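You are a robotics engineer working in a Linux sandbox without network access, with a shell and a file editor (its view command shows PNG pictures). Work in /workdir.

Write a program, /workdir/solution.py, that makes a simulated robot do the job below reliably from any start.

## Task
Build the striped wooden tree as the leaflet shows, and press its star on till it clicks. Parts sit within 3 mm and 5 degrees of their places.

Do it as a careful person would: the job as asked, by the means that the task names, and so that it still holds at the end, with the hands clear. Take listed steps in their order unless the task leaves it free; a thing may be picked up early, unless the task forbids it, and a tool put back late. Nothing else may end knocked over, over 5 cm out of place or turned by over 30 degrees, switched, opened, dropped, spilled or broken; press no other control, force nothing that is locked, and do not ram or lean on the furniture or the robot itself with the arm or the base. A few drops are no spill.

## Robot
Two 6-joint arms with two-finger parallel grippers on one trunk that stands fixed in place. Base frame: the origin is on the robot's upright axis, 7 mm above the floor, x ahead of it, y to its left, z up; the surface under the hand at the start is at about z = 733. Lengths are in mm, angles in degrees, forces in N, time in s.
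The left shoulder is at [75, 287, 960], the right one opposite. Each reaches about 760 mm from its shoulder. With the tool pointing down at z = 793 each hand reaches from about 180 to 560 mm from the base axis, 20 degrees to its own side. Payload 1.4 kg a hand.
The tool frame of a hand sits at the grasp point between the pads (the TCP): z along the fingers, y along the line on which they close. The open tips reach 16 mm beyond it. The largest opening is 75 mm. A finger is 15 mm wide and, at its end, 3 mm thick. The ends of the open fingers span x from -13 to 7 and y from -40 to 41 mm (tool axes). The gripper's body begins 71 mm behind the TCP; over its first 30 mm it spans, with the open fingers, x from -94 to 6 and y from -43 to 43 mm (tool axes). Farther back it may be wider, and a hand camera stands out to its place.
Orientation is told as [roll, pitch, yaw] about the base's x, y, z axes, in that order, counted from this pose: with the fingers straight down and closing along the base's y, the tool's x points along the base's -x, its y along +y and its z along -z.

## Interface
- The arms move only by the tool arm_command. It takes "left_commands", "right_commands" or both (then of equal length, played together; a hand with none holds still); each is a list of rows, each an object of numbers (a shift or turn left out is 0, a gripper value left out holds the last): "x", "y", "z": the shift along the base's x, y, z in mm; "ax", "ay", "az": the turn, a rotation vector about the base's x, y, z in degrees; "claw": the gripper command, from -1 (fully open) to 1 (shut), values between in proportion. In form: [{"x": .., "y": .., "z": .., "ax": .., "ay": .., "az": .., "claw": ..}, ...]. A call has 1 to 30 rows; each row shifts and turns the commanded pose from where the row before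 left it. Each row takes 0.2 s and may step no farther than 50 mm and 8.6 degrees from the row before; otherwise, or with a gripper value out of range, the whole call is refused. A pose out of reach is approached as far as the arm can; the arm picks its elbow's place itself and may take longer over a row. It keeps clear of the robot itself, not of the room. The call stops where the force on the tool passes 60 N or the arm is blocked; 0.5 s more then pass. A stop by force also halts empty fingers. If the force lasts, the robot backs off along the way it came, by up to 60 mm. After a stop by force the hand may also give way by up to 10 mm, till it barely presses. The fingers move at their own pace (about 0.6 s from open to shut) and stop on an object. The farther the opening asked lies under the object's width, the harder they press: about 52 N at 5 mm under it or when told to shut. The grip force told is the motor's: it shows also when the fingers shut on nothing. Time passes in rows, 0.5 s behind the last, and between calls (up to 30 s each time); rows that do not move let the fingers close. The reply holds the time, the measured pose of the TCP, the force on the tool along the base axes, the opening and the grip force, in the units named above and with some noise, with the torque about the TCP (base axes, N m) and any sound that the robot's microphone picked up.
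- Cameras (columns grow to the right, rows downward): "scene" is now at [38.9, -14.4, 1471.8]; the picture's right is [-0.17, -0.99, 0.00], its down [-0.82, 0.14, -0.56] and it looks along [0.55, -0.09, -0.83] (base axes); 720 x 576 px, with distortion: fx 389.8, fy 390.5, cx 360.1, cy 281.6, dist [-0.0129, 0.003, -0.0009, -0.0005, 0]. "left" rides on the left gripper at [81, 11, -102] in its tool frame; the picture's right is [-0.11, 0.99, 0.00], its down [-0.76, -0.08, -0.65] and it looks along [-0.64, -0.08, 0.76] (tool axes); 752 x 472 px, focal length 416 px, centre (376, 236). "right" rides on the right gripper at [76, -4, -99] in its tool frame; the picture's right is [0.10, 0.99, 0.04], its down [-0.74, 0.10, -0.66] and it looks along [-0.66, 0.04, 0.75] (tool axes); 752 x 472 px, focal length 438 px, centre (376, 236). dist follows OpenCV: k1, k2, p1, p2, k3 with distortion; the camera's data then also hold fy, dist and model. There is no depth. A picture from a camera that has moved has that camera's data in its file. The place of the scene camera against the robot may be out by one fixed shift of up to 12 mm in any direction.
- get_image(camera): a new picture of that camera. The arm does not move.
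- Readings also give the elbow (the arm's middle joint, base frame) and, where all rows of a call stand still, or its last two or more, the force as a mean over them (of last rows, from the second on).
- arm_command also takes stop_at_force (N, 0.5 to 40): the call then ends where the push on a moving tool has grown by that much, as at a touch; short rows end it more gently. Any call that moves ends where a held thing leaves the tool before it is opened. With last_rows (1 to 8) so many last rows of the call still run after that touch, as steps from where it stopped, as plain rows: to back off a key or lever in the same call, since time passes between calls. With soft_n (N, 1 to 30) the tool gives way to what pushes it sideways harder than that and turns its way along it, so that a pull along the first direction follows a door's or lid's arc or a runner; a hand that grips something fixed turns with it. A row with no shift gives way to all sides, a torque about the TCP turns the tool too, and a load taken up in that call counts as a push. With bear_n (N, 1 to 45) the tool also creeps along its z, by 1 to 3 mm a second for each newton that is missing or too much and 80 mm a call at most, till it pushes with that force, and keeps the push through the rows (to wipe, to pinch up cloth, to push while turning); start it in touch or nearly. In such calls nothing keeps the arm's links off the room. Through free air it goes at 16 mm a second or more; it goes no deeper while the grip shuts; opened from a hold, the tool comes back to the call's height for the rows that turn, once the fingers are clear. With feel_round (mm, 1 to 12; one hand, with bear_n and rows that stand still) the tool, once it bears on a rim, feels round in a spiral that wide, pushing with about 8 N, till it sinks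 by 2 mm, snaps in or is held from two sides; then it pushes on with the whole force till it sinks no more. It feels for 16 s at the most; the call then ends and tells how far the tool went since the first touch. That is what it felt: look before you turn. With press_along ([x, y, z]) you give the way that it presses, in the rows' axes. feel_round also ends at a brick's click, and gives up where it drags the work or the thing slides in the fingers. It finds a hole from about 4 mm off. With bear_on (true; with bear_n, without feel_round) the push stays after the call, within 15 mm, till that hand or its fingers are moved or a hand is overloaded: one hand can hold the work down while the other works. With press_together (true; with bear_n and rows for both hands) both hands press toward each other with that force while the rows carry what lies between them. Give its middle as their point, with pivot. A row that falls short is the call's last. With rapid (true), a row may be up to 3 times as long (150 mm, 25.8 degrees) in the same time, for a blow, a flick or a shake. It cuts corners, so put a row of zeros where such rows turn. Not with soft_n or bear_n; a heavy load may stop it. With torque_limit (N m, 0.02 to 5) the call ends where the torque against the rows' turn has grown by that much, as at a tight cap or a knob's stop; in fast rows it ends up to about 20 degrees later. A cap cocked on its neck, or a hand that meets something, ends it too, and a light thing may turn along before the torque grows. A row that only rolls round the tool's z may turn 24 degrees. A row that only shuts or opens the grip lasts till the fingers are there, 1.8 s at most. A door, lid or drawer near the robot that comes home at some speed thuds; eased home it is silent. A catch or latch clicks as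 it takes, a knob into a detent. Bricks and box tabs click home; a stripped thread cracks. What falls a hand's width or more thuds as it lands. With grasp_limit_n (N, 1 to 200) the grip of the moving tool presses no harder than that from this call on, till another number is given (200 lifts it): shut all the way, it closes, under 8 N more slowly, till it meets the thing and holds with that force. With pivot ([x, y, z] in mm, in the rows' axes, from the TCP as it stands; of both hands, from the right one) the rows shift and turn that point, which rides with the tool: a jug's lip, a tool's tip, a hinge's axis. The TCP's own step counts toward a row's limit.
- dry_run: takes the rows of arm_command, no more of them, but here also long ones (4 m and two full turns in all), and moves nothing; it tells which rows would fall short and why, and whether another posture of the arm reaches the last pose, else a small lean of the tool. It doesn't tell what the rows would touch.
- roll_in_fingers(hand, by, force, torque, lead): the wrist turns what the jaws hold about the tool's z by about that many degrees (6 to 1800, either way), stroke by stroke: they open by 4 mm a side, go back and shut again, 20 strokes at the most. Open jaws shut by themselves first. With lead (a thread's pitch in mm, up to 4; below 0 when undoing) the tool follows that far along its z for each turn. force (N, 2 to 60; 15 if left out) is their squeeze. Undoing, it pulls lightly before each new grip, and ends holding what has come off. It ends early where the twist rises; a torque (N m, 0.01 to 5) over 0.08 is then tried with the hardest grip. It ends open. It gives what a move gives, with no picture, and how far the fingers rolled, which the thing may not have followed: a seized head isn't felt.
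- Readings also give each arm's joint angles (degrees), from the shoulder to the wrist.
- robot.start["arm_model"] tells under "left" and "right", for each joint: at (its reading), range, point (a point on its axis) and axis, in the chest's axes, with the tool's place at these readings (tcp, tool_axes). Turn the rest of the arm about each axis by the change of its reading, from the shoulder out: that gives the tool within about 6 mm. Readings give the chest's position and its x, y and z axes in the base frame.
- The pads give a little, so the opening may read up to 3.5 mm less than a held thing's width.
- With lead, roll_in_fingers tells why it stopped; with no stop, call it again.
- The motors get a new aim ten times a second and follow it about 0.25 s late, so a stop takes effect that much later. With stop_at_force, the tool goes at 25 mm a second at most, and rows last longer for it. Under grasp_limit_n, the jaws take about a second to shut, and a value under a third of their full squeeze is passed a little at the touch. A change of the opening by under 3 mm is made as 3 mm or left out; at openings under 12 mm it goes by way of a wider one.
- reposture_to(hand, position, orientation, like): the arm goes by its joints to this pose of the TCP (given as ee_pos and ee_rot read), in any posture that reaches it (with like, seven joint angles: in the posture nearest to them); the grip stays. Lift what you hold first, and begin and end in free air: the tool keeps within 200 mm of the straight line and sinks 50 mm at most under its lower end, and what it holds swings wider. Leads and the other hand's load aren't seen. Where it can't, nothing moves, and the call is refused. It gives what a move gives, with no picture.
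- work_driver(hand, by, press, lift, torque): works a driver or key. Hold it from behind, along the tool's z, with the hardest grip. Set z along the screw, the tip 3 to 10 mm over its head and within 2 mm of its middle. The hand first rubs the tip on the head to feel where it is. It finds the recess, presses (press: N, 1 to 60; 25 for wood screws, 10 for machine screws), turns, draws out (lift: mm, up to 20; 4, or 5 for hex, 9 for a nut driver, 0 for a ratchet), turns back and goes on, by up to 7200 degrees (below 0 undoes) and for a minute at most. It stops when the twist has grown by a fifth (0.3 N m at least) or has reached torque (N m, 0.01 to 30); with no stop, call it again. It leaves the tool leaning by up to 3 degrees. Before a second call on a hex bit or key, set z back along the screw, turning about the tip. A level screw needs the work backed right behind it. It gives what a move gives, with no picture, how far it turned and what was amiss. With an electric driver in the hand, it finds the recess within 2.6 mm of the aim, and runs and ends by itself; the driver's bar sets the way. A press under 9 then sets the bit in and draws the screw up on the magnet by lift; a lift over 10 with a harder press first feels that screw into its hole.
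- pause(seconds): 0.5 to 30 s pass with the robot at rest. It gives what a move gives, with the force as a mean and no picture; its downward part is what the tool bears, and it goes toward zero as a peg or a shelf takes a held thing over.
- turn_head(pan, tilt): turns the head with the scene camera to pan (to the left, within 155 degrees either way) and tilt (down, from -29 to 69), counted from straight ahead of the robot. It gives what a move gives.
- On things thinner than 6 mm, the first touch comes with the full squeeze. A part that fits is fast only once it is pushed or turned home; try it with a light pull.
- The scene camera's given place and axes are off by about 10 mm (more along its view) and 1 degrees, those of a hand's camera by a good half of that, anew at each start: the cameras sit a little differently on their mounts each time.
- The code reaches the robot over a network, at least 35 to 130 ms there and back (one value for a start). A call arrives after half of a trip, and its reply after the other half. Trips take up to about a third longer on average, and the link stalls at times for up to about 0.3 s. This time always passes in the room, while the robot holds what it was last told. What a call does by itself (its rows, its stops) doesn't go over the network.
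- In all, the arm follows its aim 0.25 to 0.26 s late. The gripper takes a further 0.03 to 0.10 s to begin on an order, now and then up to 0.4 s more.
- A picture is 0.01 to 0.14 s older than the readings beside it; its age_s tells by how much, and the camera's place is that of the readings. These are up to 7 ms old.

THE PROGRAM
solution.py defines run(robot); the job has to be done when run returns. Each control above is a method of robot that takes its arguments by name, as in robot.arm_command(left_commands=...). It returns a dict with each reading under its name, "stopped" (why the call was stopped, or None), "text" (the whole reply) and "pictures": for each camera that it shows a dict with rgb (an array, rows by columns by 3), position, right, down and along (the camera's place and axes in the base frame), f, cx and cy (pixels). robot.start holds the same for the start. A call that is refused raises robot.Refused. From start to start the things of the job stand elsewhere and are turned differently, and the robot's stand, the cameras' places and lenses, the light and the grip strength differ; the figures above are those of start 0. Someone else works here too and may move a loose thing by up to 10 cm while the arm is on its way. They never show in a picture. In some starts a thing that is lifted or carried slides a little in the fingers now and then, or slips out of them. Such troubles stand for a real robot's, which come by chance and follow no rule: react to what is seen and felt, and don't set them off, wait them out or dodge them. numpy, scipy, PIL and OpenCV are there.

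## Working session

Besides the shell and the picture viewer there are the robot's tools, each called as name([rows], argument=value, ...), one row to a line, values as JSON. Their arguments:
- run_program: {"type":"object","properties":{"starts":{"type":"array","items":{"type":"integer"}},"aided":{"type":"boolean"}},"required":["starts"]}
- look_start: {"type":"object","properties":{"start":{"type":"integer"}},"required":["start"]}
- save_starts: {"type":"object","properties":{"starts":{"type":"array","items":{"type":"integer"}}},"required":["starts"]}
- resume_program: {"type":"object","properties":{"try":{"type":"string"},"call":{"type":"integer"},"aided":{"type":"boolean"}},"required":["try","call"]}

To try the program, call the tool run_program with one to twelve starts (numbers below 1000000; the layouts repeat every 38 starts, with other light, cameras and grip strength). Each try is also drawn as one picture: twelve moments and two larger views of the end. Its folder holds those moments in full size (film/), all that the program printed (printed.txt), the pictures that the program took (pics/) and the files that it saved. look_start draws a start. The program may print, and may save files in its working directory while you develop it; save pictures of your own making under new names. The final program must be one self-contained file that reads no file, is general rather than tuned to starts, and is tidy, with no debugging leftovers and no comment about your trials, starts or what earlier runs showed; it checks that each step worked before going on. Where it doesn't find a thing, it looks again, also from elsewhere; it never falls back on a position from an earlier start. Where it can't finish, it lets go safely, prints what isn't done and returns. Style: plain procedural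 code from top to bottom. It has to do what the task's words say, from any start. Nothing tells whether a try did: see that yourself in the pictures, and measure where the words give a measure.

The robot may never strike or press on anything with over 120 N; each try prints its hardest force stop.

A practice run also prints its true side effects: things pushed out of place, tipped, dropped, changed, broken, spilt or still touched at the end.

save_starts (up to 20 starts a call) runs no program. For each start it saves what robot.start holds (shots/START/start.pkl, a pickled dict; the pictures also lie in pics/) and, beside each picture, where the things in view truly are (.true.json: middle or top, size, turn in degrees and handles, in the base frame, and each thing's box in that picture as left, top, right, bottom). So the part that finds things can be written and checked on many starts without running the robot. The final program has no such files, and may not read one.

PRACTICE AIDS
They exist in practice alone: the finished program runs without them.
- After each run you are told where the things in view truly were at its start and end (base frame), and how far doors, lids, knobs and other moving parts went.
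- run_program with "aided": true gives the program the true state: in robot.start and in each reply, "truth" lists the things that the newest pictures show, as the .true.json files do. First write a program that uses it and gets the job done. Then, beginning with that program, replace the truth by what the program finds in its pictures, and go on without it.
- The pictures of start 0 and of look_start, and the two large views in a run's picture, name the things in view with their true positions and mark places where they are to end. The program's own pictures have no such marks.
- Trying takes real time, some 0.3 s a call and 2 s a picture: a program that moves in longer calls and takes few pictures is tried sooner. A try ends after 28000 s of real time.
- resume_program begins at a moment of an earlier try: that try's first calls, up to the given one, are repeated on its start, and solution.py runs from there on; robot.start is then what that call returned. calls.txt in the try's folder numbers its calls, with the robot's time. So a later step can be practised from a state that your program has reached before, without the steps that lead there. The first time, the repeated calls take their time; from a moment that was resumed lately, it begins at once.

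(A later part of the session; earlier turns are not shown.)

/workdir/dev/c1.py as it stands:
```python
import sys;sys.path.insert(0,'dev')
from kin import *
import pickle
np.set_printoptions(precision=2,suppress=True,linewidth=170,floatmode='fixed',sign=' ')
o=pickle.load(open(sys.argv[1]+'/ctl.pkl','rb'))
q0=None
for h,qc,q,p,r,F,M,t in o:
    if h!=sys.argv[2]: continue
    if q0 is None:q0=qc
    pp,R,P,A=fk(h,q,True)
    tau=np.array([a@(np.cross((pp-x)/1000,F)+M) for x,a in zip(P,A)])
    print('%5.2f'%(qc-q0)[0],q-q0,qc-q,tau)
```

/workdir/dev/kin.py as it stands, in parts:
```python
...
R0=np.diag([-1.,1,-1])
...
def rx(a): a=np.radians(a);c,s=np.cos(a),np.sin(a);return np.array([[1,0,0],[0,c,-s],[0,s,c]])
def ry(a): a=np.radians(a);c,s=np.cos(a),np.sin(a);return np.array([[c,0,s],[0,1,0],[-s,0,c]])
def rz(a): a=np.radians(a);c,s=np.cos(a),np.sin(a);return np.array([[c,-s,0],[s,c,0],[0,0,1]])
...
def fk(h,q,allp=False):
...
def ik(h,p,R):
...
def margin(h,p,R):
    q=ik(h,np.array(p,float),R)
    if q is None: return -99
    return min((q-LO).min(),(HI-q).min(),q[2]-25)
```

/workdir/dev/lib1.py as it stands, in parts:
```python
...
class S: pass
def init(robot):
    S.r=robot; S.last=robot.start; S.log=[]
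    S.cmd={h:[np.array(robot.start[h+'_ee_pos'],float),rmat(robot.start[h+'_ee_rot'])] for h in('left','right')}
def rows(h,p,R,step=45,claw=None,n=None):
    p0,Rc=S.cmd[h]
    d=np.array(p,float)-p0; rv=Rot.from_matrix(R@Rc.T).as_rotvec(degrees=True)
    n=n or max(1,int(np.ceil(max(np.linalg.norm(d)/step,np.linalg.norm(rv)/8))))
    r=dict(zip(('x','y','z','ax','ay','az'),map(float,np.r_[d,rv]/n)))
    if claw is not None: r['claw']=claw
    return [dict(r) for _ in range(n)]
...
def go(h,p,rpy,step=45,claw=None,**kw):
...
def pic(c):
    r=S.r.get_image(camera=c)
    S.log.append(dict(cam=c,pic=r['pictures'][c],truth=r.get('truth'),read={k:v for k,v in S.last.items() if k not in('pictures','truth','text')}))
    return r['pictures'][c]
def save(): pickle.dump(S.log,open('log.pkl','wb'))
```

```bash
cd /workdir && python3 dev/c1.py runs/007_start2 right; python3 dev/c1.py runs/007_start4 left | sed -n '8,14p;34,38p;50,62p'
```

```text
 0.00 [-0.31 -0.77  1.73  0.12 -1.25 -1.09] [ 0.31  0.77 -1.73 -0.12  1.25  1.09] [-0.14  0.30  0.89  0.62  0.03 -0.08]
 0.12 [-0.31 -0.57  1.53  0.22 -0.95 -0.49] [ 0.44  0.70 -1.40  0.15  1.33  0.86] [ 0.13  0.15  0.51  0.39 -0.10 -0.03]
 0.25 [-0.31 -0.47  1.23  0.22 -0.55 -0.19] [ 0.56  0.72 -0.98  0.53  1.30  0.94] [ 0.12  0.35  0.86  0.55 -0.08 -0.05]
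 0.38 [-0.31 -0.07  1.03  0.22 -0.35  0.21] [ 0.69  0.45 -0.65  0.90  1.48  0.91] [-0.28  0.31  0.66  0.42  0.11 -0.11]
 0.50 [-0.11 -0.07  1.03  0.62  0.35  0.61] [ 0.61  0.57 -0.53  0.88  1.15  0.89] [-0.74  0.04  0.45  0.39  0.33 -0.12]
 0.62 [ 0.09  0.03  1.03  1.02  0.75  1.21] [ 0.54  0.60 -0.40  0.85  1.13  0.66] [ 0.12  0.24  0.53  0.31 -0.09 -0.01]
 0.75 [ 0.19  0.23  1.03  1.42  0.95  1.31] [ 0.56  0.52 -0.28  0.83  1.30  0.94] [-0.64  0.07  0.52  0.41  0.28 -0.14]
 0.88 [ 0.29  0.43  1.03  1.82  1.25  1.81] [ 0.59  0.45 -0.15  0.80  1.38  0.81] [-0.26  0.35  0.49  0.20  0.10 -0.08]
 1.00 [ 0.29  0.43  1.03  2.02  1.65  2.31] [ 0.71  0.57 -0.03  0.98  1.35  0.69] [ 0.13 -0.15 -0.01  0.08 -0.06 -0.03]
 1.12 [ 0.69  0.43  1.03  2.42  2.25  2.61] [ 0.44  0.70  0.10  0.95  1.13  0.76] [ 0.00  0.10  0.44  0.32 -0.03 -0.07]
 1.25 [ 0.69  0.53  1.13  2.92  2.55  3.11] [ 0.56  0.72  0.12  0.83  1.20  0.64] [-0.04 -0.04  0.38  0.39 -0.00 -0.04]
 1.38 [ 0.99  0.53  1.13  3.32  2.85  3.31] [ 0.39  0.85  0.25  0.80  1.28  0.81] [-0.26  0.09  0.45  0.35  0.09 -0.09]
 1.50 [ 1.19  0.83  1.13  3.82  3.35  4.01] [ 0.31  0.67  0.37  0.68  1.15  0.49] [ 0.02  0.25  0.47  0.21 -0.07 -0.01]
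 1.50 [ 1.19  0.93  1.13  4.02  3.35  4.01] [ 0.31  0.57  0.37  0.48  1.15  0.49] [-0.35 -0.15  0.00  0.09  0.17 -0.02]
 1.38 [ 1.19  0.93  1.13  4.02  3.35  4.01] [ 0.19  0.45  0.25  0.10  0.78  0.11] [ 0.19 -0.20  0.11  0.20 -0.10  0.00]
 1.25 [ 1.19  0.93  1.13  3.92  3.35  4.01] [ 0.06  0.32  0.12 -0.17  0.40 -0.26] [-0.01  0.05  0.20  0.16  0.02 -0.03]
 1.12 [ 1.09  0.93  1.13  3.92  3.35  3.91] [ 0.04  0.20 -0.00 -0.55  0.03 -0.54] [-0.33  0.18  0.11 -0.02  0.17 -0.02]
 1.00 [ 1.09  0.93  1.13  3.62  3.25  3.61] [-0.09  0.07 -0.13 -0.62 -0.25 -0.61] [-0.13 -0.03 -0.18 -0.11  0.07  0.06]
 0.88 [ 0.99  0.93  1.03  3.42  3.25  3.31] [-0.11 -0.05 -0.15 -0.80 -0.62 -0.69] [ 0.27  0.19  0.15  0.02 -0.14  0.04]
 0.75 [ 0.99  0.93  1.03  3.42  3.25  3.01] [-0.24 -0.18 -0.28 -1.17 -1.00 -0.76] [-0.09  0.14  0.13  0.03  0.07 -0.02]
 0.62 [ 0.89  0.93  1.03  2.72  2.75  2.71] [-0.26 -0.30 -0.40 -0.85 -0.87 -0.84] [-0.09  0.31  0.35  0.13 -0.00  0.03]
 0.50 [ 0.89  0.93  1.03  2.22  2.45  2.21] [-0.39 -0.43 -0.53 -0.72 -0.95 -0.71] [ 0.14  0.14  0.13  0.03 -0.10  0.11]
 0.38 [ 0.79  0.93  1.03  1.92  2.05  1.61] [-0.41 -0.55 -0.65 -0.80 -0.92 -0.49] [-0.09  0.02  0.08  0.06  0.06 -0.01]
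 0.25 [ 0.69  0.93  0.93  1.72  1.75  1.61] [-0.44 -0.68 -0.68 -0.97 -1.00 -0.86] [ 0.10  0.47  0.42  0.07 -0.05  0.04]
 0.12 [ 0.69  0.93  0.93  1.42  1.45  1.21] [-0.56 -0.80 -0.80 -1.05 -1.07 -0.84] [ 0.22  0.36  0.47  0.21 -0.14  0.03]
 0.00 [ 0.39  0.83  0.93  1.02  0.65  0.51] [-0.39 -0.83 -0.93 -1.02 -0.65 -0.51] [ 0.18  0.23  0.61  0.41 -0.08 -0.03]
-0.12 [ 0.29  0.83  0.93  0.52  0.35  0.41] [-0.41 -0.95 -1.05 -0.90 -0.72 -0.79] [ 0.23  0.11  0.15  0.08 -0.10  0.04]
-0.25 [ 0.29  0.83  0.93  0.12 -0.05  0.01] [-0.54 -1.08 -1.18 -0.87 -0.70 -0.76] [ 0.16  0.23  0.03 -0.11 -0.05  0.04]
-0.38 [ 0.19  0.73  0.93 -0.38 -0.25 -0.29] [-0.56 -1.10 -1.30 -0.75 -0.87 -0.84] [ 0.14  0.55  0.21 -0.17 -0.09  0.04]
-0.50 [-0.11  0.73  0.53 -0.48 -0.75 -0.89] [-0.39 -1.23 -1.03 -1.02 -0.75 -0.61] [ 0.02  0.49  0.58  0.24  0.00 -0.02]
-0.62 [-0.11  0.73  0.53 -0.78 -0.85 -0.99] [-0.51 -1.35 -1.15 -1.10 -1.02 -0.89] [-0.16  0.26  0.45  0.27  0.07 -0.04]
-0.75 [-0.11  0.63  0.53 -1.38 -1.45 -1.39] [-0.64 -1.38 -1.28 -0.87 -0.80 -0.86] [ 0.04  0.39  0.27 -0.01 -0.06  0.03]
-0.88 [-0.41  0.63  0.03 -1.58 -1.85 -1.99] [-0.46 -1.50 -0.90 -1.05 -0.77 -0.64] [ 0.26  0.26 -0.02 -0.17 -0.12  0.03]
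-1.00 [-0.61  0.53 -0.17 -1.88 -2.35 -2.19] [-0.39 -1.53 -0.83 -1.12 -0.65 -0.81] [ 0.10  0.37  0.56  0.31 -0.07  0.03]
-1.12 [-0.61  0.43 -0.37 -2.18 -2.55 -2.69] [-0.51 -1.55 -0.75 -1.20 -0.82 -0.69] [ 0.03  0.22  0.35  0.17 -0.06  0.07]
-1.25 [-0.71  0.33 -0.37 -2.58 -2.95 -3.19] [-0.54 -1.58 -0.88 -1.17 -0.80 -0.56] [ 0.02  0.19  0.20  0.07 -0.03  0.04]
-1.38 [-0.71  0.13 -0.37 -3.08 -3.05 -3.19] [-0.66 -1.50 -1.00 -1.05 -1.07 -0.94] [-0.12  0.43  0.34  0.06  0.03  0.01]
-1.50 [-0.91 -0.07 -0.47 -3.38 -3.55 -3.79] [-0.59 -1.43 -1.03 -1.12 -0.95 -0.71] [ 0.29  0.63  0.53  0.10 -0.15  0.05]
-1.50 [-0.91 -0.07 -0.77 -3.38 -3.65 -3.89] [-0.59 -1.43 -0.73 -1.12 -0.85 -0.61] [ 0.10 -0.02  0.07  0.08 -0.01  0.04]
-1.38 [-0.91 -0.17 -0.67 -3.68 -3.65 -3.89] [-0.46 -1.20 -0.70 -0.45 -0.47 -0.24] [ 0.32  0.30  0.14 -0.05 -0.12  0.05]
-1.25 [-0.91 -0.17 -0.67 -3.68 -3.55 -3.89] [-0.34 -1.08 -0.58 -0.07 -0.20  0.14] [ 0.00  0.57  0.59  0.20 -0.02 -0.03]
-1.12 [-0.91 -0.17 -0.67 -3.68 -3.55 -3.79] [-0.21 -0.95 -0.45  0.30  0.18  0.41] [-0.06  0.15 -0.15 -0.23  0.02 -0.01]
-1.00 [-0.91 -0.17 -0.67 -3.68 -3.45 -3.69] [-0.09 -0.83 -0.33  0.68  0.45  0.69] [-0.28 -0.03 -0.11 -0.07  0.16 -0.03]
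-0.88 [-0.81 -0.17 -0.67 -3.48 -3.45 -3.39] [-0.06 -0.70 -0.20  0.85  0.83  0.76] [-0.21  0.26  0.36  0.18  0.10 -0.05]
-0.75 [-0.71 -0.17 -0.67 -3.28 -3.35 -2.99] [-0.04 -0.58 -0.08  1.03  1.10  0.74] [-0.05 -0.03 -0.21 -0.21  0.00 -0.00]
-0.62 [-0.61 -0.17 -0.67 -3.08 -2.85 -2.49] [-0.01 -0.45  0.05  1.20  0.98  0.61] [-0.07 -0.10 -0.16 -0.09  0.01  0.00]
-0.50 [-0.61 -0.07 -0.67 -2.48 -2.75 -2.19] [ 0.11 -0.43  0.17  0.98  1.25  0.69] [-0.40 -0.04 -0.03  0.02  0.20 -0.07]
-0.38 [-0.61 -0.07 -0.67 -1.78 -2.25 -1.69] [ 0.24 -0.30  0.30  0.65  1.13  0.56] [ 0.15 -0.02 -0.01  0.01 -0.10  0.01]
-0.25 [-0.61 -0.07 -0.67 -1.48 -2.05 -1.39] [ 0.36 -0.18  0.42  0.73  1.30  0.64] [ 0.09 -0.14  0.05  0.12 -0.05 -0.04]
-0.12 [-0.61 -0.07 -0.67 -1.28 -1.65 -1.19] [ 0.49 -0.05  0.55  0.90  1.28  0.81] [-0.01  0.24 -0.07 -0.23 -0.03  0.01]
 0.00 [-0.51 -0.07 -0.67 -0.88 -1.35 -0.49] [ 0.51  0.07  0.67  0.88  1.35  0.49] [ 0.03 -0.31 -0.28 -0.08 -0.03  0.02]
 4.00 [  3.89   3.23   3.63  10.32  10.05  10.51] [ 0.11  0.77  0.37  1.68  1.95  1.49] [-0.03 -0.13 -0.09  0.03  0.04 -0.04]
 0.00 [ 0.99  1.03  1.23  1.02  1.55  1.31] [-0.99 -1.03 -1.23 -1.02 -1.55 -1.31] [ 0.35  0.18  0.10 -0.03 -0.17  0.08]
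-4.00 [ -3.41  -2.57  -3.47 -10.18 -10.05 -10.39] [-0.59 -1.43 -0.53 -1.82 -1.95 -1.61] [-0.22  0.57  0.61  0.28  0.10 -0.05]
 0.00 [-0.41 -1.07 -0.27 -1.68 -1.85 -1.69] [ 0.41  1.07  0.27  1.68  1.85  1.69] [ 0.19 -0.13 -0.13 -0.03 -0.09 -0.01]
 1.50 [ 1.19  0.53  1.53  2.52  2.65  3.11] [ 0.31  0.97 -0.03  1.98  1.85  1.39] [ 0.23 -0.26 -0.24 -0.06 -0.09 -0.03]
 0.00 [ 0.59  0.43  1.53  0.72  1.05  0.91] [-0.59 -0.43 -1.53 -0.72 -1.05 -0.91] [ 0.34  0.52  0.33 -0.04 -0.16  0.05]
-1.50 [-1.21 -0.17 -0.47 -3.58 -3.75 -3.79] [-0.29 -1.33 -1.03 -0.92 -0.75 -0.71] [ 0.12  0.55  0.45  0.09 -0.03  0.01]
 0.00 [-0.61 -0.17 -0.37 -1.38 -1.45 -1.29] [ 0.61  0.17  0.37  1.38  1.45  1.29] [-0.07  0.01  0.02 -0.00  0.03 -0.04]
 0.00 [-0.51 -0.17 -0.37 -0.98 -1.05 -0.79] [ 0.51  0.17  0.37  0.98  1.05  0.79] [-0.40 -0.00 -0.01 -0.01  0.18 -0.09]
 0.00 [-0.51 -0.17 -0.37 -0.98 -1.05 -0.79] [ 0.51  0.17  0.37  0.98  1.05  0.79] [ 0.18 -0.41 -0.46 -0.19 -0.05  0.01]
 0.88 [ 0.71  0.93  0.33  1.72  2.05  1.99] [ 0.16 -0.05  0.55  0.90  0.57  0.64] [-0.03 -0.20 -0.32 -0.21 -0.00 -0.03]
 1.00 [ 0.71  0.93  0.33  2.12  2.35  2.39] [ 0.29  0.07  0.67  0.88  0.65  0.61] [-0.36 -0.10 -0.35 -0.27  0.14 -0.04]
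 1.12 [ 1.01  0.93  0.43  2.72  2.75  2.89] [ 0.11  0.20  0.70  0.65  0.62  0.49] [-0.26 -0.33 -0.44 -0.20  0.07 -0.08]
 1.25 [ 1.01  0.93  0.43  3.02  3.15  3.19] [ 0.24  0.32  0.82  0.73  0.60  0.56] [-0.26 -0.18 -0.24 -0.12  0.13 -0.09]
 1.38 [ 1.11  0.93  0.53  3.42  3.45  3.29] [ 0.26  0.45  0.85  0.70  0.67  0.84] [-0.31 -0.33 -0.39 -0.14  0.12 -0.06]
 1.50 [ 1.31  0.93  0.83  3.72  3.95  3.69] [ 0.19  0.57  0.67  0.78  0.55  0.81] [-0.11  0.08  0.19  0.10  0.03 -0.04]
 1.50 [ 1.41  0.93  0.83  3.92  4.05  3.79] [ 0.09  0.57  0.67  0.58  0.45  0.71] [-0.11 -0.09  0.02  0.08  0.01 -0.06]
-1.00 [-0.59  0.13  0.33 -2.28 -1.85 -2.01] [-0.41 -1.13 -1.33 -0.72 -1.15 -0.99] [ 0.18  0.19 -0.08 -0.15 -0.08  0.05]
-1.12 [-0.69  0.13  0.23 -2.48 -2.25 -2.31] [-0.44 -1.25 -1.35 -0.90 -1.13 -1.06] [ 0.24  0.32  0.20  0.02 -0.07  0.02]
-1.25 [-0.79 -0.07  0.23 -2.98 -2.55 -3.01] [-0.46 -1.18 -1.48 -0.77 -1.20 -0.74] [ 0.01  0.60  0.52  0.11  0.02  0.05]
-1.38 [-0.89 -0.07 -0.57 -3.08 -2.95 -3.11] [-0.49 -1.30 -0.80 -1.05 -1.18 -1.01] [-0.01  0.38  0.07 -0.17  0.08 -0.07]
-1.50 [-0.99 -0.37 -0.57 -3.58 -3.25 -3.51] [-0.51 -1.13 -0.93 -0.92 -1.25 -0.99] [-0.00  0.11  0.20  0.14  0.03  0.02]
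-0.12 [-0.39 -0.37 -0.37 -1.58 -1.15 -1.01] [ 0.26  0.25  0.25  1.20  0.77  0.64] [-0.04 -0.48 -0.71 -0.36 -0.02 -0.08]
 0.00 [-0.09 -0.27 -0.37 -1.08 -0.35 -0.51] [ 0.09  0.27  0.37  1.08  0.35  0.51] [ 0.11  0.05 -0.39 -0.42 -0.09 -0.07]
 4.00 [  3.61   3.23   3.13  10.82  10.55  10.49] [ 0.39  0.77  0.87  1.18  1.45  1.51] [-0.20 -0.34 -0.26  0.02  0.12 -0.05]
 0.00 [ 0.51  1.03  1.23  1.32  1.95  1.49] [-0.51 -1.03 -1.23 -1.32 -1.95 -1.49] [-0.15  0.18  0.33  0.21  0.09  0.02]
-4.00 [ -3.69  -2.67  -3.07 -10.18 -10.15 -10.61] [-0.31 -1.33 -0.93 -1.82 -1.85 -1.39] [ 0.07  0.17  0.28  0.15 -0.01  0.05]
 0.00 [-0.29 -0.87 -0.77 -1.08 -1.25 -1.31] [ 0.29  0.87  0.77  1.08  1.25  1.31] [-0.11 -0.14 -0.35 -0.26  0.05 -0.11]
 1.50 [ 1.11  0.63  0.63  3.52  3.25  3.39] [ 0.39  0.87  0.87  0.98  1.25  1.11] [-0.09 -0.00 -0.09 -0.07  0.00 -0.05]
 0.00 [ 0.71  0.63  0.53  1.42  1.65  1.29] [-0.71 -0.63 -0.53 -1.42 -1.65 -1.29] [ 0.21  0.37  0.32  0.07 -0.09  0.04]
-1.50 [-1.09 -0.57 -0.17 -3.08 -2.85 -3.11] [-0.41 -0.93 -1.33 -1.42 -1.65 -1.39] [ 0.16  0.50  0.55  0.20 -0.01  0.06]
 0.00 [-0.59 -0.47 -0.27 -1.38 -1.35 -1.21] [ 0.59  0.47  0.27  1.38  1.35  1.21] [ 0.25 -0.28 -0.29 -0.09 -0.13 -0.05]
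 0.00 [-0.39 -0.47 -0.27 -0.68 -0.65 -0.71] [ 0.39  0.47  0.27  0.68  0.65  0.71] [ 0.15 -0.18 -0.24 -0.12 -0.11  0.00]
 0.00 [-0.39 -0.47 -0.27 -0.58 -0.55 -0.71] [ 0.39  0.47  0.27  0.58  0.55  0.71] [-0.29 -0.01  0.22  0.18  0.15 -0.02]
```

```bash
cd /workdir && cat dev/kin.py dev/lib1.py > solution.py; cat >> solution.py <<'E'
def run(robot):
    init(robot)
    rng=np.random.default_rng(1)
    go('left',[250,450,1000],[0,-10,0]); go('right',[250,-450,1000],[0,-10,0])
    r=robot.get_image(camera='scene')
    T={t['name']:t for t in r['truth']}
    F=np.array(T['tree foot']['centre']); B=np.array(T['tree parts board']['centre'])
    pic('scene')
    for h,sg in(('right',-1),('left',1)):
        n=0
        while n<16:
            aim=np.r_[B[:2]+rng.uniform([-80,-150],[80,150])+[0,sg*150],750]
            R=rz(rng.uniform(-100,100))@ry(rng.uniform(-25,15))@rx(rng.uniform(-20,20))@R0
            al=R@[-.65,0,.76]
            p=aim-al*rng.uniform(130,380)
            if p[2]<880 or margin(h,p,R)<5 or p[0]<230 or sg*p[1]<-30: continue
            p0,Rc=S.cmd[h];rv=Rot.from_matrix(R@Rc.T).as_rotvec();ok=True
            for t in np.linspace(0.05,1,20):
                pp=p0+t*(p-p0);RR=Rot.from_rotvec(rv*t).as_matrix()@Rc
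                if margin(h,pp,RR)<2: ok=False
                for o in([0,0,16],[81,0,-102],[-94,0,-70]):
                    w=pp+RR@o
                    if np.hypot(*(w-F)[:2])<110 and w[2]<990 or (w[0]<190 and w[2]<950): ok=False
            if not ok: continue
            go(h,p,R); S.last=robot.pause(seconds=1); pic(h); n+=1
            if n%4==0:
                q0=ik(h,p,R)
                for a in(2,-2):
                    go(h,*fk(h,q0+a*np.array([1,1,1,2,2,2])));go(h,p,R);S.last=robot.pause(seconds=1); pic(h)
        p0,Rc=S.cmd[h]
        go(h,[p0[0]*.5+130,p0[1]*.5+sg*200,980],[0,-10,0])
        go(h,[250,sg*450,1000],[0,-10,0])
    save()
E
```

```text
(no output)
```

run_program(starts=[2,7,9], aided=true)

```text
start 2: the program crashed; ended at 3 s after 3 calls; force stops 0; side effects: none; picture: runs/008_start2/film.png
truly, at the start (base frame, mm): tree foot middle [582.0, -70.0, 836.0], turned 172.0 degrees; tree trunk middle [404.0, -91.0, 751.0], turned -107.0 degrees; green tree slat middle [444.0, 99.0, 748.0], turned 92.0 degrees; red tree slat middle [630.0, -274.0, 748.0], turned 106.0 degrees; teal tree slat middle [519.0, -233.0, 748.0], turned -14.0 degrees; orange tree slat middle [384.0, 27.0, 748.0], turned 88.0 degrees; cream tree slat middle [611.0, 138.0, 748.0], turned 116.0 degrees; purple tree slat middle [425.0, -343.0, 748.0], turned -109.0 degrees; blue tree slat middle [360.0, 181.0, 748.0], turned -47.0 degrees; pink tree slat middle [549.0, -426.0, 748.0], turned -41.0 degrees; tree star middle [422.0, -191.0, 771.0], turned 103.0 degrees; tree parts board middle [500.0, -119.0, 740.0], turned -90.0 degrees
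truly, at the end (base frame, mm): tree foot middle [582.0, -70.0, 836.0], turned 172.0 degrees; tree trunk middle [404.0, -91.0, 751.0], turned -107.0 degrees; green tree slat middle [444.0, 99.0, 748.0], turned 92.0 degrees; red tree slat middle [630.0, -274.0, 748.0], turned 106.0 degrees; teal tree slat middle [519.0, -233.0, 748.0], turned -14.0 degrees; orange tree slat middle [384.0, 27.0, 748.0], turned 88.0 degrees; cream tree slat middle [611.0, 138.0, 748.0], turned 116.0 degrees; purple tree slat middle [425.0, -343.0, 748.0], turned -109.0 degrees; blue tree slat middle [360.0, 181.0, 748.0], turned -47.0 degrees; pink tree slat middle [549.0, -426.0, 748.0], turned -41.0 degrees; tree star middle [422.0, -191.0, 771.0], turned 103.0 degrees
left cmd [ 250  450 1000] [  0. -10.   0.] -> [243.9, 444.8, 994.9] [0.1, -8.7, 2.5] F [-1.1, -0.4, -0.3] w 75.0 None 2.2 
right cmd [ 250 -450 1000] [  0. -10.   0.] -> [253.3, -456.7, 1003.6] [-1.9, -10.0, -0.2] F [0.9, -0.5, 1.1] w 75.0 None 3.1 
Traceback (most recent call last):
  File "solution.py", line 78, in run
    F=np.array(T['tree foot']['centre']); B=np.array(T['tree parts board']['centre'])
                                                     ~^^^^^^^^^^^^^^^^^^^^
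KeyError: 'tree parts board'

start 7: the program crashed; ended at 3 s after 3 calls; force stops 0; side effects: none; picture: runs/008_start7/film.png
truly, at the start (base frame, mm): tree foot middle [490.0, 79.0, 838.0], turned 46.0 degrees; tree trunk middle [366.0, 143.0, 753.0], turned -9.0 degrees; green tree slat middle [460.0, 258.0, 749.0], turned -80.0 degrees; red tree slat middle [571.0, -262.0, 749.0], turned -27.0 degrees; teal tree slat middle [348.0, -117.0, 749.0], turned -34.0 degrees; orange tree slat middle [284.0, 59.0, 749.0], turned -79.0 degrees; cream tree slat middle [521.0, 264.0, 749.0], turned 105.0 degrees; purple tree slat middle [536.0, -131.0, 749.0], turned -69.0 degrees; blue tree slat middle [289.0, 238.0, 749.0], turned -105.0 degrees; pink tree slat middle [539.0, -57.0, 749.0], turned 76.0 degrees; tree star middle [338.0, -45.0, 772.0], turned 108.0 degrees; tree parts board middle [427.0, 39.0, 742.0], turned -86.0 degrees; tree leaflet middle [730.0, 92.0, 867.0], turned -79.0 degrees
truly, at the end (base frame, mm): tree foot middle [490.0, 79.0, 838.0], turned 46.0 degrees; tree trunk middle [366.0, 143.0, 753.0], turned -9.0 degrees; green tree slat middle [460.0, 258.0, 749.0], turned -80.0 degrees; red tree slat middle [571.0, -262.0, 749.0], turned -27.0 degrees; teal tree slat middle [348.0, -117.0, 749.0], turned -34.0 degrees; orange tree slat middle [284.0, 59.0, 749.0], turned -79.0 degrees; cream tree slat middle [521.0, 264.0, 749.0], turned 105.0 degrees; purple tree slat middle [536.0, -131.0, 749.0], turned -69.0 degrees; blue tree slat middle [289.0, 238.0, 749.0], turned -105.0 degrees; pink tree slat middle [539.0, -57.0, 749.0], turned 76.0 degrees; tree star middle [338.0, -45.0, 772.0], turned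 108.0 degrees; painted t-shirt middle [537.0, 628.0, 767.0], its own corners (two of the hem, then the upper outer ends) [[615.0, 640.0, 736.0], [544.0, 625.0, 736.0], [478.0, 721.0, 736.0], [599.0, 557.0, 736.0]], the middle of its top edge [451.0, 641.0, 740.0], 20% lying open
left cmd [ 250  450 1000] [  0. -10.   0.] -> [247.1, 448.9, 998.5] [0.8, -8.7, 2.9] F [-0.7, 0.1, -1.6] w 74.9 None 1.8 
right cmd [ 250 -450 1000] [  0. -10.   0.] -> [252.3, -456.3, 1004.1] [-1.8, -9.8, -2.4] F [0.4, -1.2, 1.6] w 74.9 None 2.8 
Traceback (most recent call last):
  File "solution.py", line 78, in run
    F=np.array(T['tree foot']['centre']); B=np.array(T['tree parts board']['centre'])
                                                     ~^^^^^^^^^^^^^^^^^^^^
KeyError: 'tree parts board'

start 9: the program crashed; ended at 4 s after 3 calls; force stops 0; side effects: none; picture: runs/008_start9/film.png
truly, at the start (base frame, mm): tree foot middle [471.0, 87.0, 843.0], turned 55.0 degrees; tree trunk middle [338.0, 121.0, 754.0], turned -98.0 degrees; green tree slat middle [482.0, -72.0, 750.0], turned 164.0 degrees; red tree slat middle [429.0, 256.0, 750.0], turned 127.0 degrees; teal tree slat middle [537.0, -205.0, 750.0], turned 109.0 degrees; orange tree slat middle [277.0, 256.0, 750.0], turned 123.0 degrees; cream tree slat middle [522.0, 305.0, 750.0], turned -74.0 degrees; purple tree slat middle [364.0, -307.0, 750.0], turned 147.0 degrees; blue tree slat middle [345.0, 328.0, 750.0], turned 100.0 degrees; pink tree slat middle [445.0, -200.0, 750.0], turned -126.0 degrees; tree star middle [344.0, -65.0, 775.0], turned 111.0 degrees; tree parts board middle [424.0, 56.0, 743.0], turned -82.0 degrees; tree leaflet middle [708.0, 53.0, 868.0], turned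 -82.0 degrees
truly, at the end (base frame, mm): tree foot middle [471.0, 87.0, 843.0], turned 55.0 degrees; tree trunk middle [338.0, 121.0, 754.0], turned -98.0 degrees; green tree slat middle [482.0, -72.0, 750.0], turned 164.0 degrees; red tree slat middle [429.0, 256.0, 750.0], turned 127.0 degrees; teal tree slat middle [537.0, -205.0, 750.0], turned 109.0 degrees; orange tree slat middle [277.0, 256.0, 750.0], turned 123.0 degrees; cream tree slat middle [522.0, 305.0, 750.0], turned -74.0 degrees; purple tree slat middle [364.0, -307.0, 750.0], turned 147.0 degrees; blue tree slat middle [345.0, 328.0, 750.0], turned 100.0 degrees; pink tree slat middle [445.0, -200.0, 750.0], turned -126.0 degrees; tree star middle [344.0, -65.0, 775.0], turned 111.0 degrees; painted t-shirt middle [523.0, 646.0, 767.0], its own corners (two of the hem, then the upper outer ends) [[601.0, 662.0, 737.0], [531.0, 643.0, 737.0], [461.0, 737.0, 737.0], [588.0, 578.0, 737.0]], the middle of its top edge [437.0, 657.0, 741.0], 20% lying open
left cmd [ 250  450 1000] [  0. -10.   0.] -> [244.5, 449.7, 995.6] [0.4, -8.1, 2.7] F [-0.7, -0.1, -1.5] w 74.9 None 1.8 
right cmd [ 250 -450 1000] [  0. -10.   0.] -> [244.2, -446.4, 998.6] [-0.4, -8.4, -2.7] F [-1.2, 0.0, -1.4] w 74.9 None 4.2 
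Traceback (most recent call last):
  File "solution.py", line 78, in run
    F=np.array(T['tree foot']['centre']); B=np.array(T['tree parts board']['centre'])
                                                     ~^^^^^^^^^^^^^^^^^^^^
KeyError: 'tree parts board'
```

```bash
cd /workdir && sed -i "s/B=np.array(T\['tree parts board'\]\['centre'\])/B=np.mean([t['centre'] for n,t in T.items() if 'slat' in n],0)/" solution.py && sed -i "s/^    init(robot)$/    import sys; sys.stdout=open('out.txt','w',buffering=1); init(robot)/" solution.py
```

```text
(no output)
```

run_program(starts=[2,7,9], aided=true)

```text
start 2: the program ran to its end; ended at 179 s after 168 calls; force stops 0; side effects: none; picture: runs/009_start2/film.png
truly, at the start (base frame, mm): tree foot middle [582.0, -70.0, 836.0], turned 172.0 degrees; tree trunk middle [404.0, -91.0, 751.0], turned -107.0 degrees; green tree slat middle [444.0, 99.0, 748.0], turned 92.0 degrees; red tree slat middle [630.0, -274.0, 748.0], turned 106.0 degrees; teal tree slat middle [519.0, -233.0, 748.0], turned -14.0 degrees; orange tree slat middle [384.0, 27.0, 748.0], turned 88.0 degrees; cream tree slat middle [611.0, 138.0, 748.0], turned 116.0 degrees; purple tree slat middle [425.0, -343.0, 748.0], turned -109.0 degrees; blue tree slat middle [360.0, 181.0, 748.0], turned -47.0 degrees; pink tree slat middle [549.0, -426.0, 748.0], turned -41.0 degrees; tree star middle [422.0, -191.0, 771.0], turned 103.0 degrees; tree parts board middle [500.0, -119.0, 740.0], turned -90.0 degrees
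truly, at the end (base frame, mm): tree foot middle [582.0, -70.0, 836.0], turned 172.0 degrees; tree trunk middle [404.0, -91.0, 751.0], turned -107.0 degrees; green tree slat middle [444.0, 99.0, 748.0], turned 92.0 degrees; red tree slat middle [630.0, -274.0, 748.0], turned 106.0 degrees; teal tree slat middle [519.0, -233.0, 748.0], turned -14.0 degrees; orange tree slat middle [384.0, 27.0, 748.0], turned 88.0 degrees; cream tree slat middle [611.0, 138.0, 748.0], turned 116.0 degrees; purple tree slat middle [425.0, -343.0, 748.0], turned -109.0 degrees; blue tree slat middle [360.0, 181.0, 748.0], turned -47.0 degrees; pink tree slat middle [549.0, -426.0, 748.0], turned -41.0 degrees; tree star middle [422.0, -191.0, 771.0], turned 103.0 degrees

start 7: the program ran to its end; ended at 187 s after 168 calls; force stops 0; side effects: none; picture: runs/009_start7/film.png
truly, at the start (base frame, mm): tree foot middle [490.0, 79.0, 838.0], turned 46.0 degrees; tree trunk middle [366.0, 143.0, 753.0], turned -9.0 degrees; green tree slat middle [460.0, 258.0, 749.0], turned -80.0 degrees; red tree slat middle [571.0, -262.0, 749.0], turned -27.0 degrees; teal tree slat middle [348.0, -117.0, 749.0], turned -34.0 degrees; orange tree slat middle [284.0, 59.0, 749.0], turned -79.0 degrees; cream tree slat middle [521.0, 264.0, 749.0], turned 105.0 degrees; purple tree slat middle [536.0, -131.0, 749.0], turned -69.0 degrees; blue tree slat middle [289.0, 238.0, 749.0], turned -105.0 degrees; pink tree slat middle [539.0, -57.0, 749.0], turned 76.0 degrees; tree star middle [338.0, -45.0, 772.0], turned 108.0 degrees; tree parts board middle [427.0, 39.0, 742.0], turned -86.0 degrees; tree leaflet middle [730.0, 92.0, 867.0], turned -79.0 degrees
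truly, at the end (base frame, mm): tree foot middle [490.0, 79.0, 838.0], turned 46.0 degrees; tree trunk middle [366.0, 143.0, 753.0], turned -9.0 degrees; green tree slat middle [460.0, 258.0, 749.0], turned -80.0 degrees; red tree slat middle [571.0, -262.0, 749.0], turned -27.0 degrees; teal tree slat middle [348.0, -117.0, 749.0], turned -34.0 degrees; orange tree slat middle [284.0, 59.0, 749.0], turned -79.0 degrees; cream tree slat middle [521.0, 264.0, 749.0], turned 105.0 degrees; purple tree slat middle [536.0, -131.0, 749.0], turned -69.0 degrees; blue tree slat middle [289.0, 238.0, 749.0], turned -105.0 degrees; pink tree slat middle [539.0, -57.0, 749.0], turned 76.0 degrees; tree star middle [338.0, -45.0, 772.0], turned 108.0 degrees; painted t-shirt middle [537.0, 628.0, 767.0], its own corners (two of the hem, then the upper outer ends) [[615.0, 640.0, 736.0], [544.0, 625.0, 736.0], [478.0, 721.0, 736.0], [599.0, 557.0, 736.0]], the middle of its top edge [451.0, 641.0, 740.0], 20% lying open

start 9: the program ran to its end; ended at 192 s after 168 calls; force stops 0; side effects: none; picture: runs/009_start9/film.png
truly, at the start (base frame, mm): tree foot middle [471.0, 87.0, 843.0], turned 55.0 degrees; tree trunk middle [338.0, 121.0, 754.0], turned -98.0 degrees; green tree slat middle [482.0, -72.0, 750.0], turned 164.0 degrees; red tree slat middle [429.0, 256.0, 750.0], turned 127.0 degrees; teal tree slat middle [537.0, -205.0, 750.0], turned 109.0 degrees; orange tree slat middle [277.0, 256.0, 750.0], turned 123.0 degrees; cream tree slat middle [522.0, 305.0, 750.0], turned -74.0 degrees; purple tree slat middle [364.0, -307.0, 750.0], turned 147.0 degrees; blue tree slat middle [345.0, 328.0, 750.0], turned 100.0 degrees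; pink tree slat middle [445.0, -200.0, 750.0], turned -126.0 degrees; tree star middle [344.0, -65.0, 775.0], turned 111.0 degrees; tree parts board middle [424.0, 56.0, 743.0], turned -82.0 degrees; tree leaflet middle [708.0, 53.0, 868.0], turned -82.0 degrees
truly, at the end (base frame, mm): tree foot middle [471.0, 87.0, 843.0], turned 55.0 degrees; tree trunk middle [338.0, 121.0, 754.0], turned -98.0 degrees; green tree slat middle [482.0, -72.0, 750.0], turned 164.0 degrees; red tree slat middle [429.0, 256.0, 750.0], turned 127.0 degrees; teal tree slat middle [537.0, -205.0, 750.0], turned 109.0 degrees; orange tree slat middle [277.0, 256.0, 750.0], turned 123.0 degrees; cream tree slat middle [522.0, 305.0, 750.0], turned -74.0 degrees; purple tree slat middle [364.0, -307.0, 750.0], turned 147.0 degrees; blue tree slat middle [345.0, 328.0, 750.0], turned 100.0 degrees; pink tree slat middle [445.0, -200.0, 750.0], turned -126.0 degrees; tree star middle [344.0, -65.0, 775.0], turned 111.0 degrees; painted t-shirt middle [523.0, 646.0, 767.0], its own corners (two of the hem, then the upper outer ends) [[601.0, 662.0, 737.0], [531.0, 643.0, 737.0], [461.0, 737.0, 737.0], [588.0, 578.0, 737.0]], the middle of its top edge [437.0, 657.0, 741.0], 20% lying open
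```

```bash
cd /workdir && mkdir -p src && cat > src/a_geom.py <<'E'
"""Builds the striped wooden tree: trunk, eight slats from the longest up, then the star.

Lengths are in mm, angles in degrees. A pose is a 4 x 4 matrix in the base frame.
A part's own frame has x along its length, z along its hole, and its origin under the hole.
"""
import itertools

import cv2
import numpy as np
from scipy.spatial import ConvexHull
from scipy.spatial.transform import Rotation


# ---------------------------------------------------------------- poses

def turn(vector):
    return cv2.Rodrigues(np.radians(np.asarray(vector, float)))[0]


def turn_of(matrix):
    return Rotation.from_matrix(matrix[:3, :3]).as_rotvec(degrees=True)


def pose(place=(0, 0, 0), axes=np.eye(3)):
    result = np.eye(4)
    result[:3, :3], result[:3, 3] = axes, place
    return result


def shift(x=0.0, y=0.0, z=0.0):
    return pose((x, y, z))


def spin(x=0.0, y=0.0, z=0.0):
    return pose(axes=turn((x, y, z)))


def inverse(frame):
    return pose(-frame[:3, :3].T @ frame[:3, 3], frame[:3, :3].T)


def carried(frame, points):
    return np.asarray(points, float) @ frame[:3, :3].T + frame[:3, 3]


def nudged(frame, step):
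    """The pose shifted by step[:3] and turned by step[3:], both in its own axes."""
    return frame @ pose(step[:3], turn(step[3:6]))


def step_between(first, second):
    between = inverse(first) @ second
    return np.r_[between[:3, 3], turn_of(between)]


def yaw_of(frame):
    return np.degrees(np.arctan2(frame[1, 0], frame[0, 0]))


def tilt_of(frame):
    return np.degrees(np.arccos(np.clip(frame[2, 2], -1, 1)))


def length(vector):
    return np.linalg.norm(vector, axis=-1)


def unit(vector):
    return vector / np.maximum(length(vector), 1e-9)[..., None]
E
cat > dev/shapes0.py <<'E'
def ring(half_x, half_y, z):
    return np.array([[half_x, -half_y, z], [half_x, half_y, z], [-half_x, half_y, z], [-half_x, -half_y, z]], float)

def loft(rings):
    """Edges (two ends, two face normals) of a body through rings that run anticlockwise about its axis."""
    axis = unit(rings[-1].mean(0) - rings[0].mean(0))
    count = len(rings[0])
    sides = [unit(np.cross(np.roll(a, -1, 0) - a, b - a)) for a, b in zip(rings, rings[1:])]
    layers = [np.tile(-axis, (count, 1))] + sides + [np.tile(axis, (count, 1))]
    edges = []
    for k, points in enumerate(rings):
        for i in range(count):
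            edges.append([points[i], points[(i + 1) % count], layers[k][i], layers[k + 1][i]])
            if k < len(sides):
                edges.append([points[i], rings[k + 1][i], sides[k][i - 1], sides[k][i]])
    return edges

def rim(points, way):
    normal = np.array([0, 0, way], float)
    return [[a, b, normal, normal] for a, b in zip(points, np.roll(points, -1, 0))]

def make_shape(edges, bodies):
    planes = [np.unique(ConvexHull(body).equations.round(5), axis=0) for body in bodies]
    return {"edges": np.array(edges), "bodies": bodies, "planes": planes, "corners": np.vstack(bodies)}

SL='green red teal orange cream purple blue pink'.split()
D0=dict(l0=168.,dl=17.6,run=17.6,w=23.4,h=17.5,hx=15.5,hy=8.,tl=33.2,tw=23.4,th=25.3,fl=127.,fw=88.,fh=19.5,px=13.5,py=6.,ph=202.,cx=9.5,cy=2.,ch=2.5,
  sR=28.4,sr=13.,st=14.,sc=37.6,bx=19.5,by=15.6,bh=11.)
def shapes(D):
    S={}
    def block(a,b,w,h):
        r=[ring(a/2,w/2,0),ring(b/2,w/2,h)]
        return make_shape(loft(r)+rim(ring(D['hx']/2,D['hy']/2,h),1)+rim(ring(D['hx']/2,D['hy']/2,0),-1),[np.vstack(r)])
    for i,n in enumerate(SL):
        L=D['l0']-i*D['dl']; S[n]=block(L,L-D['run'],D['w'],D['h'])
    S['trunk']=block(D['tl'],D['tl'],D['tw'],D['th'])
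    pl=[ring(D['fl']/2,D['fw']/2,0),ring(D['fl']/2,D['fw']/2,D['fh'])]
    po=[ring(D['px']/2,D['py']/2,D['fh']),ring(D['px']/2,D['py']/2,D['ph']-D['ch']),ring(D['cx']/2,D['cy']/2,D['ph'])]
    S['foot']=make_shape(loft(pl)+loft(po),[np.vstack(pl),np.vstack(po)])
    a=np.radians(36*np.arange(10));r=np.where(np.arange(10)%2,D['sr'],D['sR'])
    fs=[np.c_[r*np.sin(a),np.full(10,y),D['sc']+r*np.cos(a)] for y in(-D['st']/2,D['st']/2)]
    so=[ring(D['bx']/2,D['by']/2,0),ring(D['bx']/2,D['by']/2,D['bh'])]
    kites=[np.vstack([np.vstack([f[[i-1,i,i+1]],f.mean(0)]) for f in fs]) for i in range(0,10,2)]
    ed=[e for e in loft(fs) if not any(abs(p[0])<1 and p[2]<D['sc'] for p in e[:2])]
    S['star']=make_shape(ed+loft(so),kites+[np.vstack(so),np.vstack([ring(6,D['st']/2-.3,D['bh']),ring(6,D['st']/2-.3,D['sc'])])])
    return S
E
cat > dev/vis0.py <<'E'
def given_pose(p):
    u,_,v=np.linalg.svd(np.c_[p['right'],p['down'],p['along']])
    return pose(p['position'],u@v)
def project(p,pts):
    z=np.maximum(pts[...,2],5.);x=pts[...,0]/z;y=pts[...,1]/z
    if 'dist' in p:
        k1,k2,p1,p2,k3=p['dist'][:5];r=np.minimum(x*x+y*y,3);g=1+r*(k1+r*(k2+r*k3))
        x,y=x*g+2*p1*x*y+p2*(r+2*x*x),y*g+p1*(r+2*y*y)+2*p2*x*y
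    return np.stack([p['f']*x+p['cx'],p.get('fy',p['f'])*y+p['cy']],-1)
def short(n):
    return n.split()[0] if 'slat' in n else n.split()[-1]
def truth_poses(lists):
    T={}
    for l in lists:
        for t in l:
            if 'size' in t and 'tree' in t['name']: T[short(t['name'])]=t
    s=np.mean([T[n]['size'][i]/v for n,i,v in(('foot',2,202),('green',0,168),('red',0,150.4),('foot',0,127)) if n in T])
    if 'board' in T: s=T['board']['size'][0]/780
    return {n:pose([*t['centre'][:2],t['foot_top_z'][0]],turn((0,0,t['yaw']))) for n,t in T.items() if t['tilt']<2},s,T
E
cat > dev/col0.py <<'E'
for f in('src/a_geom.py','dev/shapes0.py','dev/vis0.py'): exec(open(f).read())
import json,pickle
from scipy.optimize import least_squares
np.set_printoptions(precision=2,suppress=True,linewidth=170)
SH=shapes(D0);rows=[];models=set()
for st in range(40):
    d=pickle.load(open(f'shots/{st}/start.pkl','rb'))
    L={c:json.load(open(f'shots/{st}/pics/000_{c}.true.json'))['things'] for c in d['pictures']}
    P,s,T=truth_poses(L.values())
    for c,p in d['pictures'].items():
        models.add((c,p.get('model'),len(p.get('dist',[])),p['rgb'].shape))
        bx={short(t['name']):t['box'] for t in L[c] if 'box' in t and short(t['name']) in SH and short(t['name']) in P}
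        if len(bx)<4: continue
        C0=given_pose(p)
        def res(x):
            C=inverse(nudged(C0,x));o=[]
            for n,b in bx.items():
                u=project(p,carried(C@P[n],SH[n]['corners']*s));o+=list(np.r_[u.min(0),u.max(0)]-b)
            return np.r_[o,x[:3]/15,x[3:]/4]
        r=least_squares(res,np.zeros(6),loss='soft_l1');r=least_squares(res,r.x,loss='cauchy')
        if st<6: print(st,c,r.x,np.median(abs(r.fun)).round(2),p.get('dist',''))
        rows.append((st,c,nudged(C0,r.x),np.median(abs(r.fun)),list(bx)))
print(models)
pickle.dump(rows,open('dev/startcams.pkl','wb'))
E
python3 dev/col0.py
```

```text
0 scene [-1.28 -0.71 10.91 -1.07 -1.35  0.93] 0.35 [-0.01  0.   -0.   -0.    0.  ]
0 right [-0.27  1.05 -7.84 -0.52  1.18  0.97] 0.44 
0 left [-0.92  4.01  7.1   2.89  2.22 -1.25] 0.4 
1 scene [ 1.61 -3.35  5.57 -0.5   0.15  0.83] 0.26 [ 0.06 -0.01 -0.   -0.    0.  ]
1 right [-55.85  63.7  -14.24   8.37   5.45   1.48] 2.55 
1 left [-16.88  -1.17  11.14  -0.15   4.07  -3.69] 0.61 
2 scene [ 0.13 -2.2   3.19  0.35 -0.9   0.53] 0.26 [ 0.05  0.01  0.   -0.    0.  ]
2 right [ 4.4  -0.05  1.52 -0.18 -2.34  0.98] 0.6 
2 left [-1.59 -0.87  1.8  -0.24  1.55  1.02] 0.37 
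3 scene [ 3.04 -3.16 17.39 -0.68  0.24  0.6 ] 0.37 [ 0.03 -0.02 -0.    0.    0.  ]
3 right [13.85 -9.55 -4.97 -1.7  -0.58  6.24] 0.56 
3 left [ 6.9   2.51  7.76  0.35 -2.32 -0.5 ] 0.47 
4 scene [13.08  2.17  1.39  0.08 -0.22  0.48] 0.23 [ 0.03  0.01 -0.    0.    0.  ]
4 right [  5.98   7.75 -22.38   1.45  -2.52   1.65] 0.49 
4 left [12.8   5.57 -0.27  1.39 -3.65  3.91] 0.62 
5 scene [ 3.05  9.62  9.97 -0.13 -0.17  0.55] 0.31 [ 0. -0.  0.  0.  0.]
5 right [-1.4  -1.54  1.91  1.65 -0.83 -1.05] 0.56 
5 left [  0.88   3.15 -14.54  -1.56  -0.47   1.84] 0.31 
{('left', None, 0, (472, 752, 3)), ('right', None, 0, (472, 752, 3)), ('scene', 'radial', 5, (576, 720, 3))}
```

```bash
cd /workdir && cat > dev/col1.py <<'E'
for f in('src/a_geom.py','dev/shapes0.py','dev/vis0.py'): exec(open(f).read())
import json,pickle
np.set_printoptions(precision=2,suppress=True,linewidth=170)
SH=shapes(D0)
def mask(p,C,bodies):
    m=np.zeros(p['rgb'].shape[:2],np.uint8)
    for b in bodies:
        q=carried(C,b)
        if q[:,2].min()<20: continue
        cv2.fillConvexPoly(m,cv2.convexHull(project(p,q).round().astype(np.int32)),1)
    return m
out={};greys=[]
for st,c,C,e,names in pickle.load(open('dev/startcams.pkl','rb')):
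    if e>.7: continue
    d=pickle.load(open(f'shots/{st}/start.pkl','rb'));p=d['pictures'][c]
    P,s,T=truth_poses([json.load(open(f'shots/{st}/pics/000_{k}.true.json'))['things'] for k in d['pictures']])
    rgb=cv2.blur(p['rgb'].astype(np.float32),(3,3))
    M={n:mask(p,inverse(C)@P[n],[b*s for b in SH[n]['bodies'][:1 if n=='foot' else 9]]) for n in names}
    A=np.max(list(M.values()),0);ringm=(cv2.dilate(A,np.ones((31,31)))>0)&(cv2.dilate(A,np.ones((11,11)))==0)
    g=np.median(rgb[ringm],0);greys.append((st,c,g))
    for n,m in M.items():
        m=cv2.erode(m,np.ones((3,3)))>0
        if m.sum()>10: out.setdefault(n,[]).append(np.median(np.log((rgb[m]+8)/(g+8)),0))
    if 'board' in P and c=='scene':
        b=mask(p,inverse(C)@P['board'],[ring(390*s+70,151*s,0)])-mask(p,inverse(C)@P['board'],[ring(390*s+15,151*s+20,0)])
        out.setdefault('table',[]).append(np.median(np.log((rgb[b==1]+8)/(g+8)),0))
im=np.full((900,900,3),255,np.uint8)
for n,v in out.items():
    v=np.array(v);f=np.c_[v[:,0]-v[:,1],v[:,2]-v[:,1],v.max(1)]
    print(n,len(v),np.median(f,0),np.percentile(f,5,axis=0),np.percentile(f,95,axis=0))
    col=np.clip(np.exp(np.median(v,0))*128-8,0,220)[::-1].tolist()
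    for a in f: cv2.circle(im,(int(450+a[0]*300),int(350-a[1]*300)),3,col,-1 if n!='table' else 1)
    cv2.putText(im,n,(int(450+np.median(f[:,0])*300),int(350-np.median(f[:,1])*300)),0,.5,(0,0,0),1)
cv2.imwrite('dev/a.png',im)
G=np.array([g for _,_,g in greys]);print(G.min(0),G.max(0),np.log(G[:,0]/G[:,1]).std(),np.log(G[:,2]/G[:,1]).std(),np.log(G[:,0]/G[:,1]).mean(),np.log(G[:,2]/G[:,1]).mean())
E
python3 dev/col1.py; python3 - <<'E'
import cv2,pickle,numpy as np
ims=[pickle.load(open(f'/workdir/shots/{s}/start.pkl','rb'))['pictures']['scene']['rgb'][100:440,100:640] for s in (20,25,26,21,23,34)]
cv2.imwrite('/workdir/dev/b.png',np.vstack([np.hstack(ims[:3]),np.hstack(ims[3:])])[...,::-1])
E
```

```text
foot 92 [ 0.27 -0.17 -0.06] [ 0.05 -0.35 -0.85] [0.35 0.01 0.13]
trunk 87 [ 0.28 -0.14 -0.31] [ 0.22 -0.23 -0.84] [ 0.35 -0.01 -0.1 ]
green 81 [-0.38 -0.31 -0.3 ] [-0.55 -0.46 -0.88] [0.01 0.02 0.01]
red 82 [ 0.88 -0.03  0.15] [ 0.14 -0.42 -0.76] [1.14 0.26 0.43]
teal 77 [-0.61  0.06 -0.01] [-0.88 -0.06 -0.86] [-0.02  0.18  0.26]
orange 78 [ 0.55 -0.6   0.4 ] [ 0.39 -1.37 -0.03] [ 0.69 -0.22  0.61]
cream 68 [ 0.06 -0.08  0.4 ] [ 0.01 -0.12 -0.62] [0.11 0.02 0.6 ]
purple 72 [ 0.29  0.57 -0.  ] [ 0.13  0.13 -0.5 ] [0.38 0.68 0.19]
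blue 82 [-0.24  0.52  0.02] [-0.36  0.39 -0.29] [-0.14  0.67  0.38]
pink 73 [0.7  0.33 0.19] [ 0.39  0.14 -0.18] [0.89 0.45 0.43]
star 83 [ 0.2  -0.88  0.22] [ 0.12 -1.36 -0.05] [ 0.29 -0.67  0.48]
table 39 [ 0.2  -0.28  0.2 ] [ 0.12 -0.49  0.01] [ 0.34 -0.12  0.5 ]
[79.89 78.67 68.78] [180.22 194.67 187.44] 0.061933126 0.06392281 -0.012066606 -0.0884155
```

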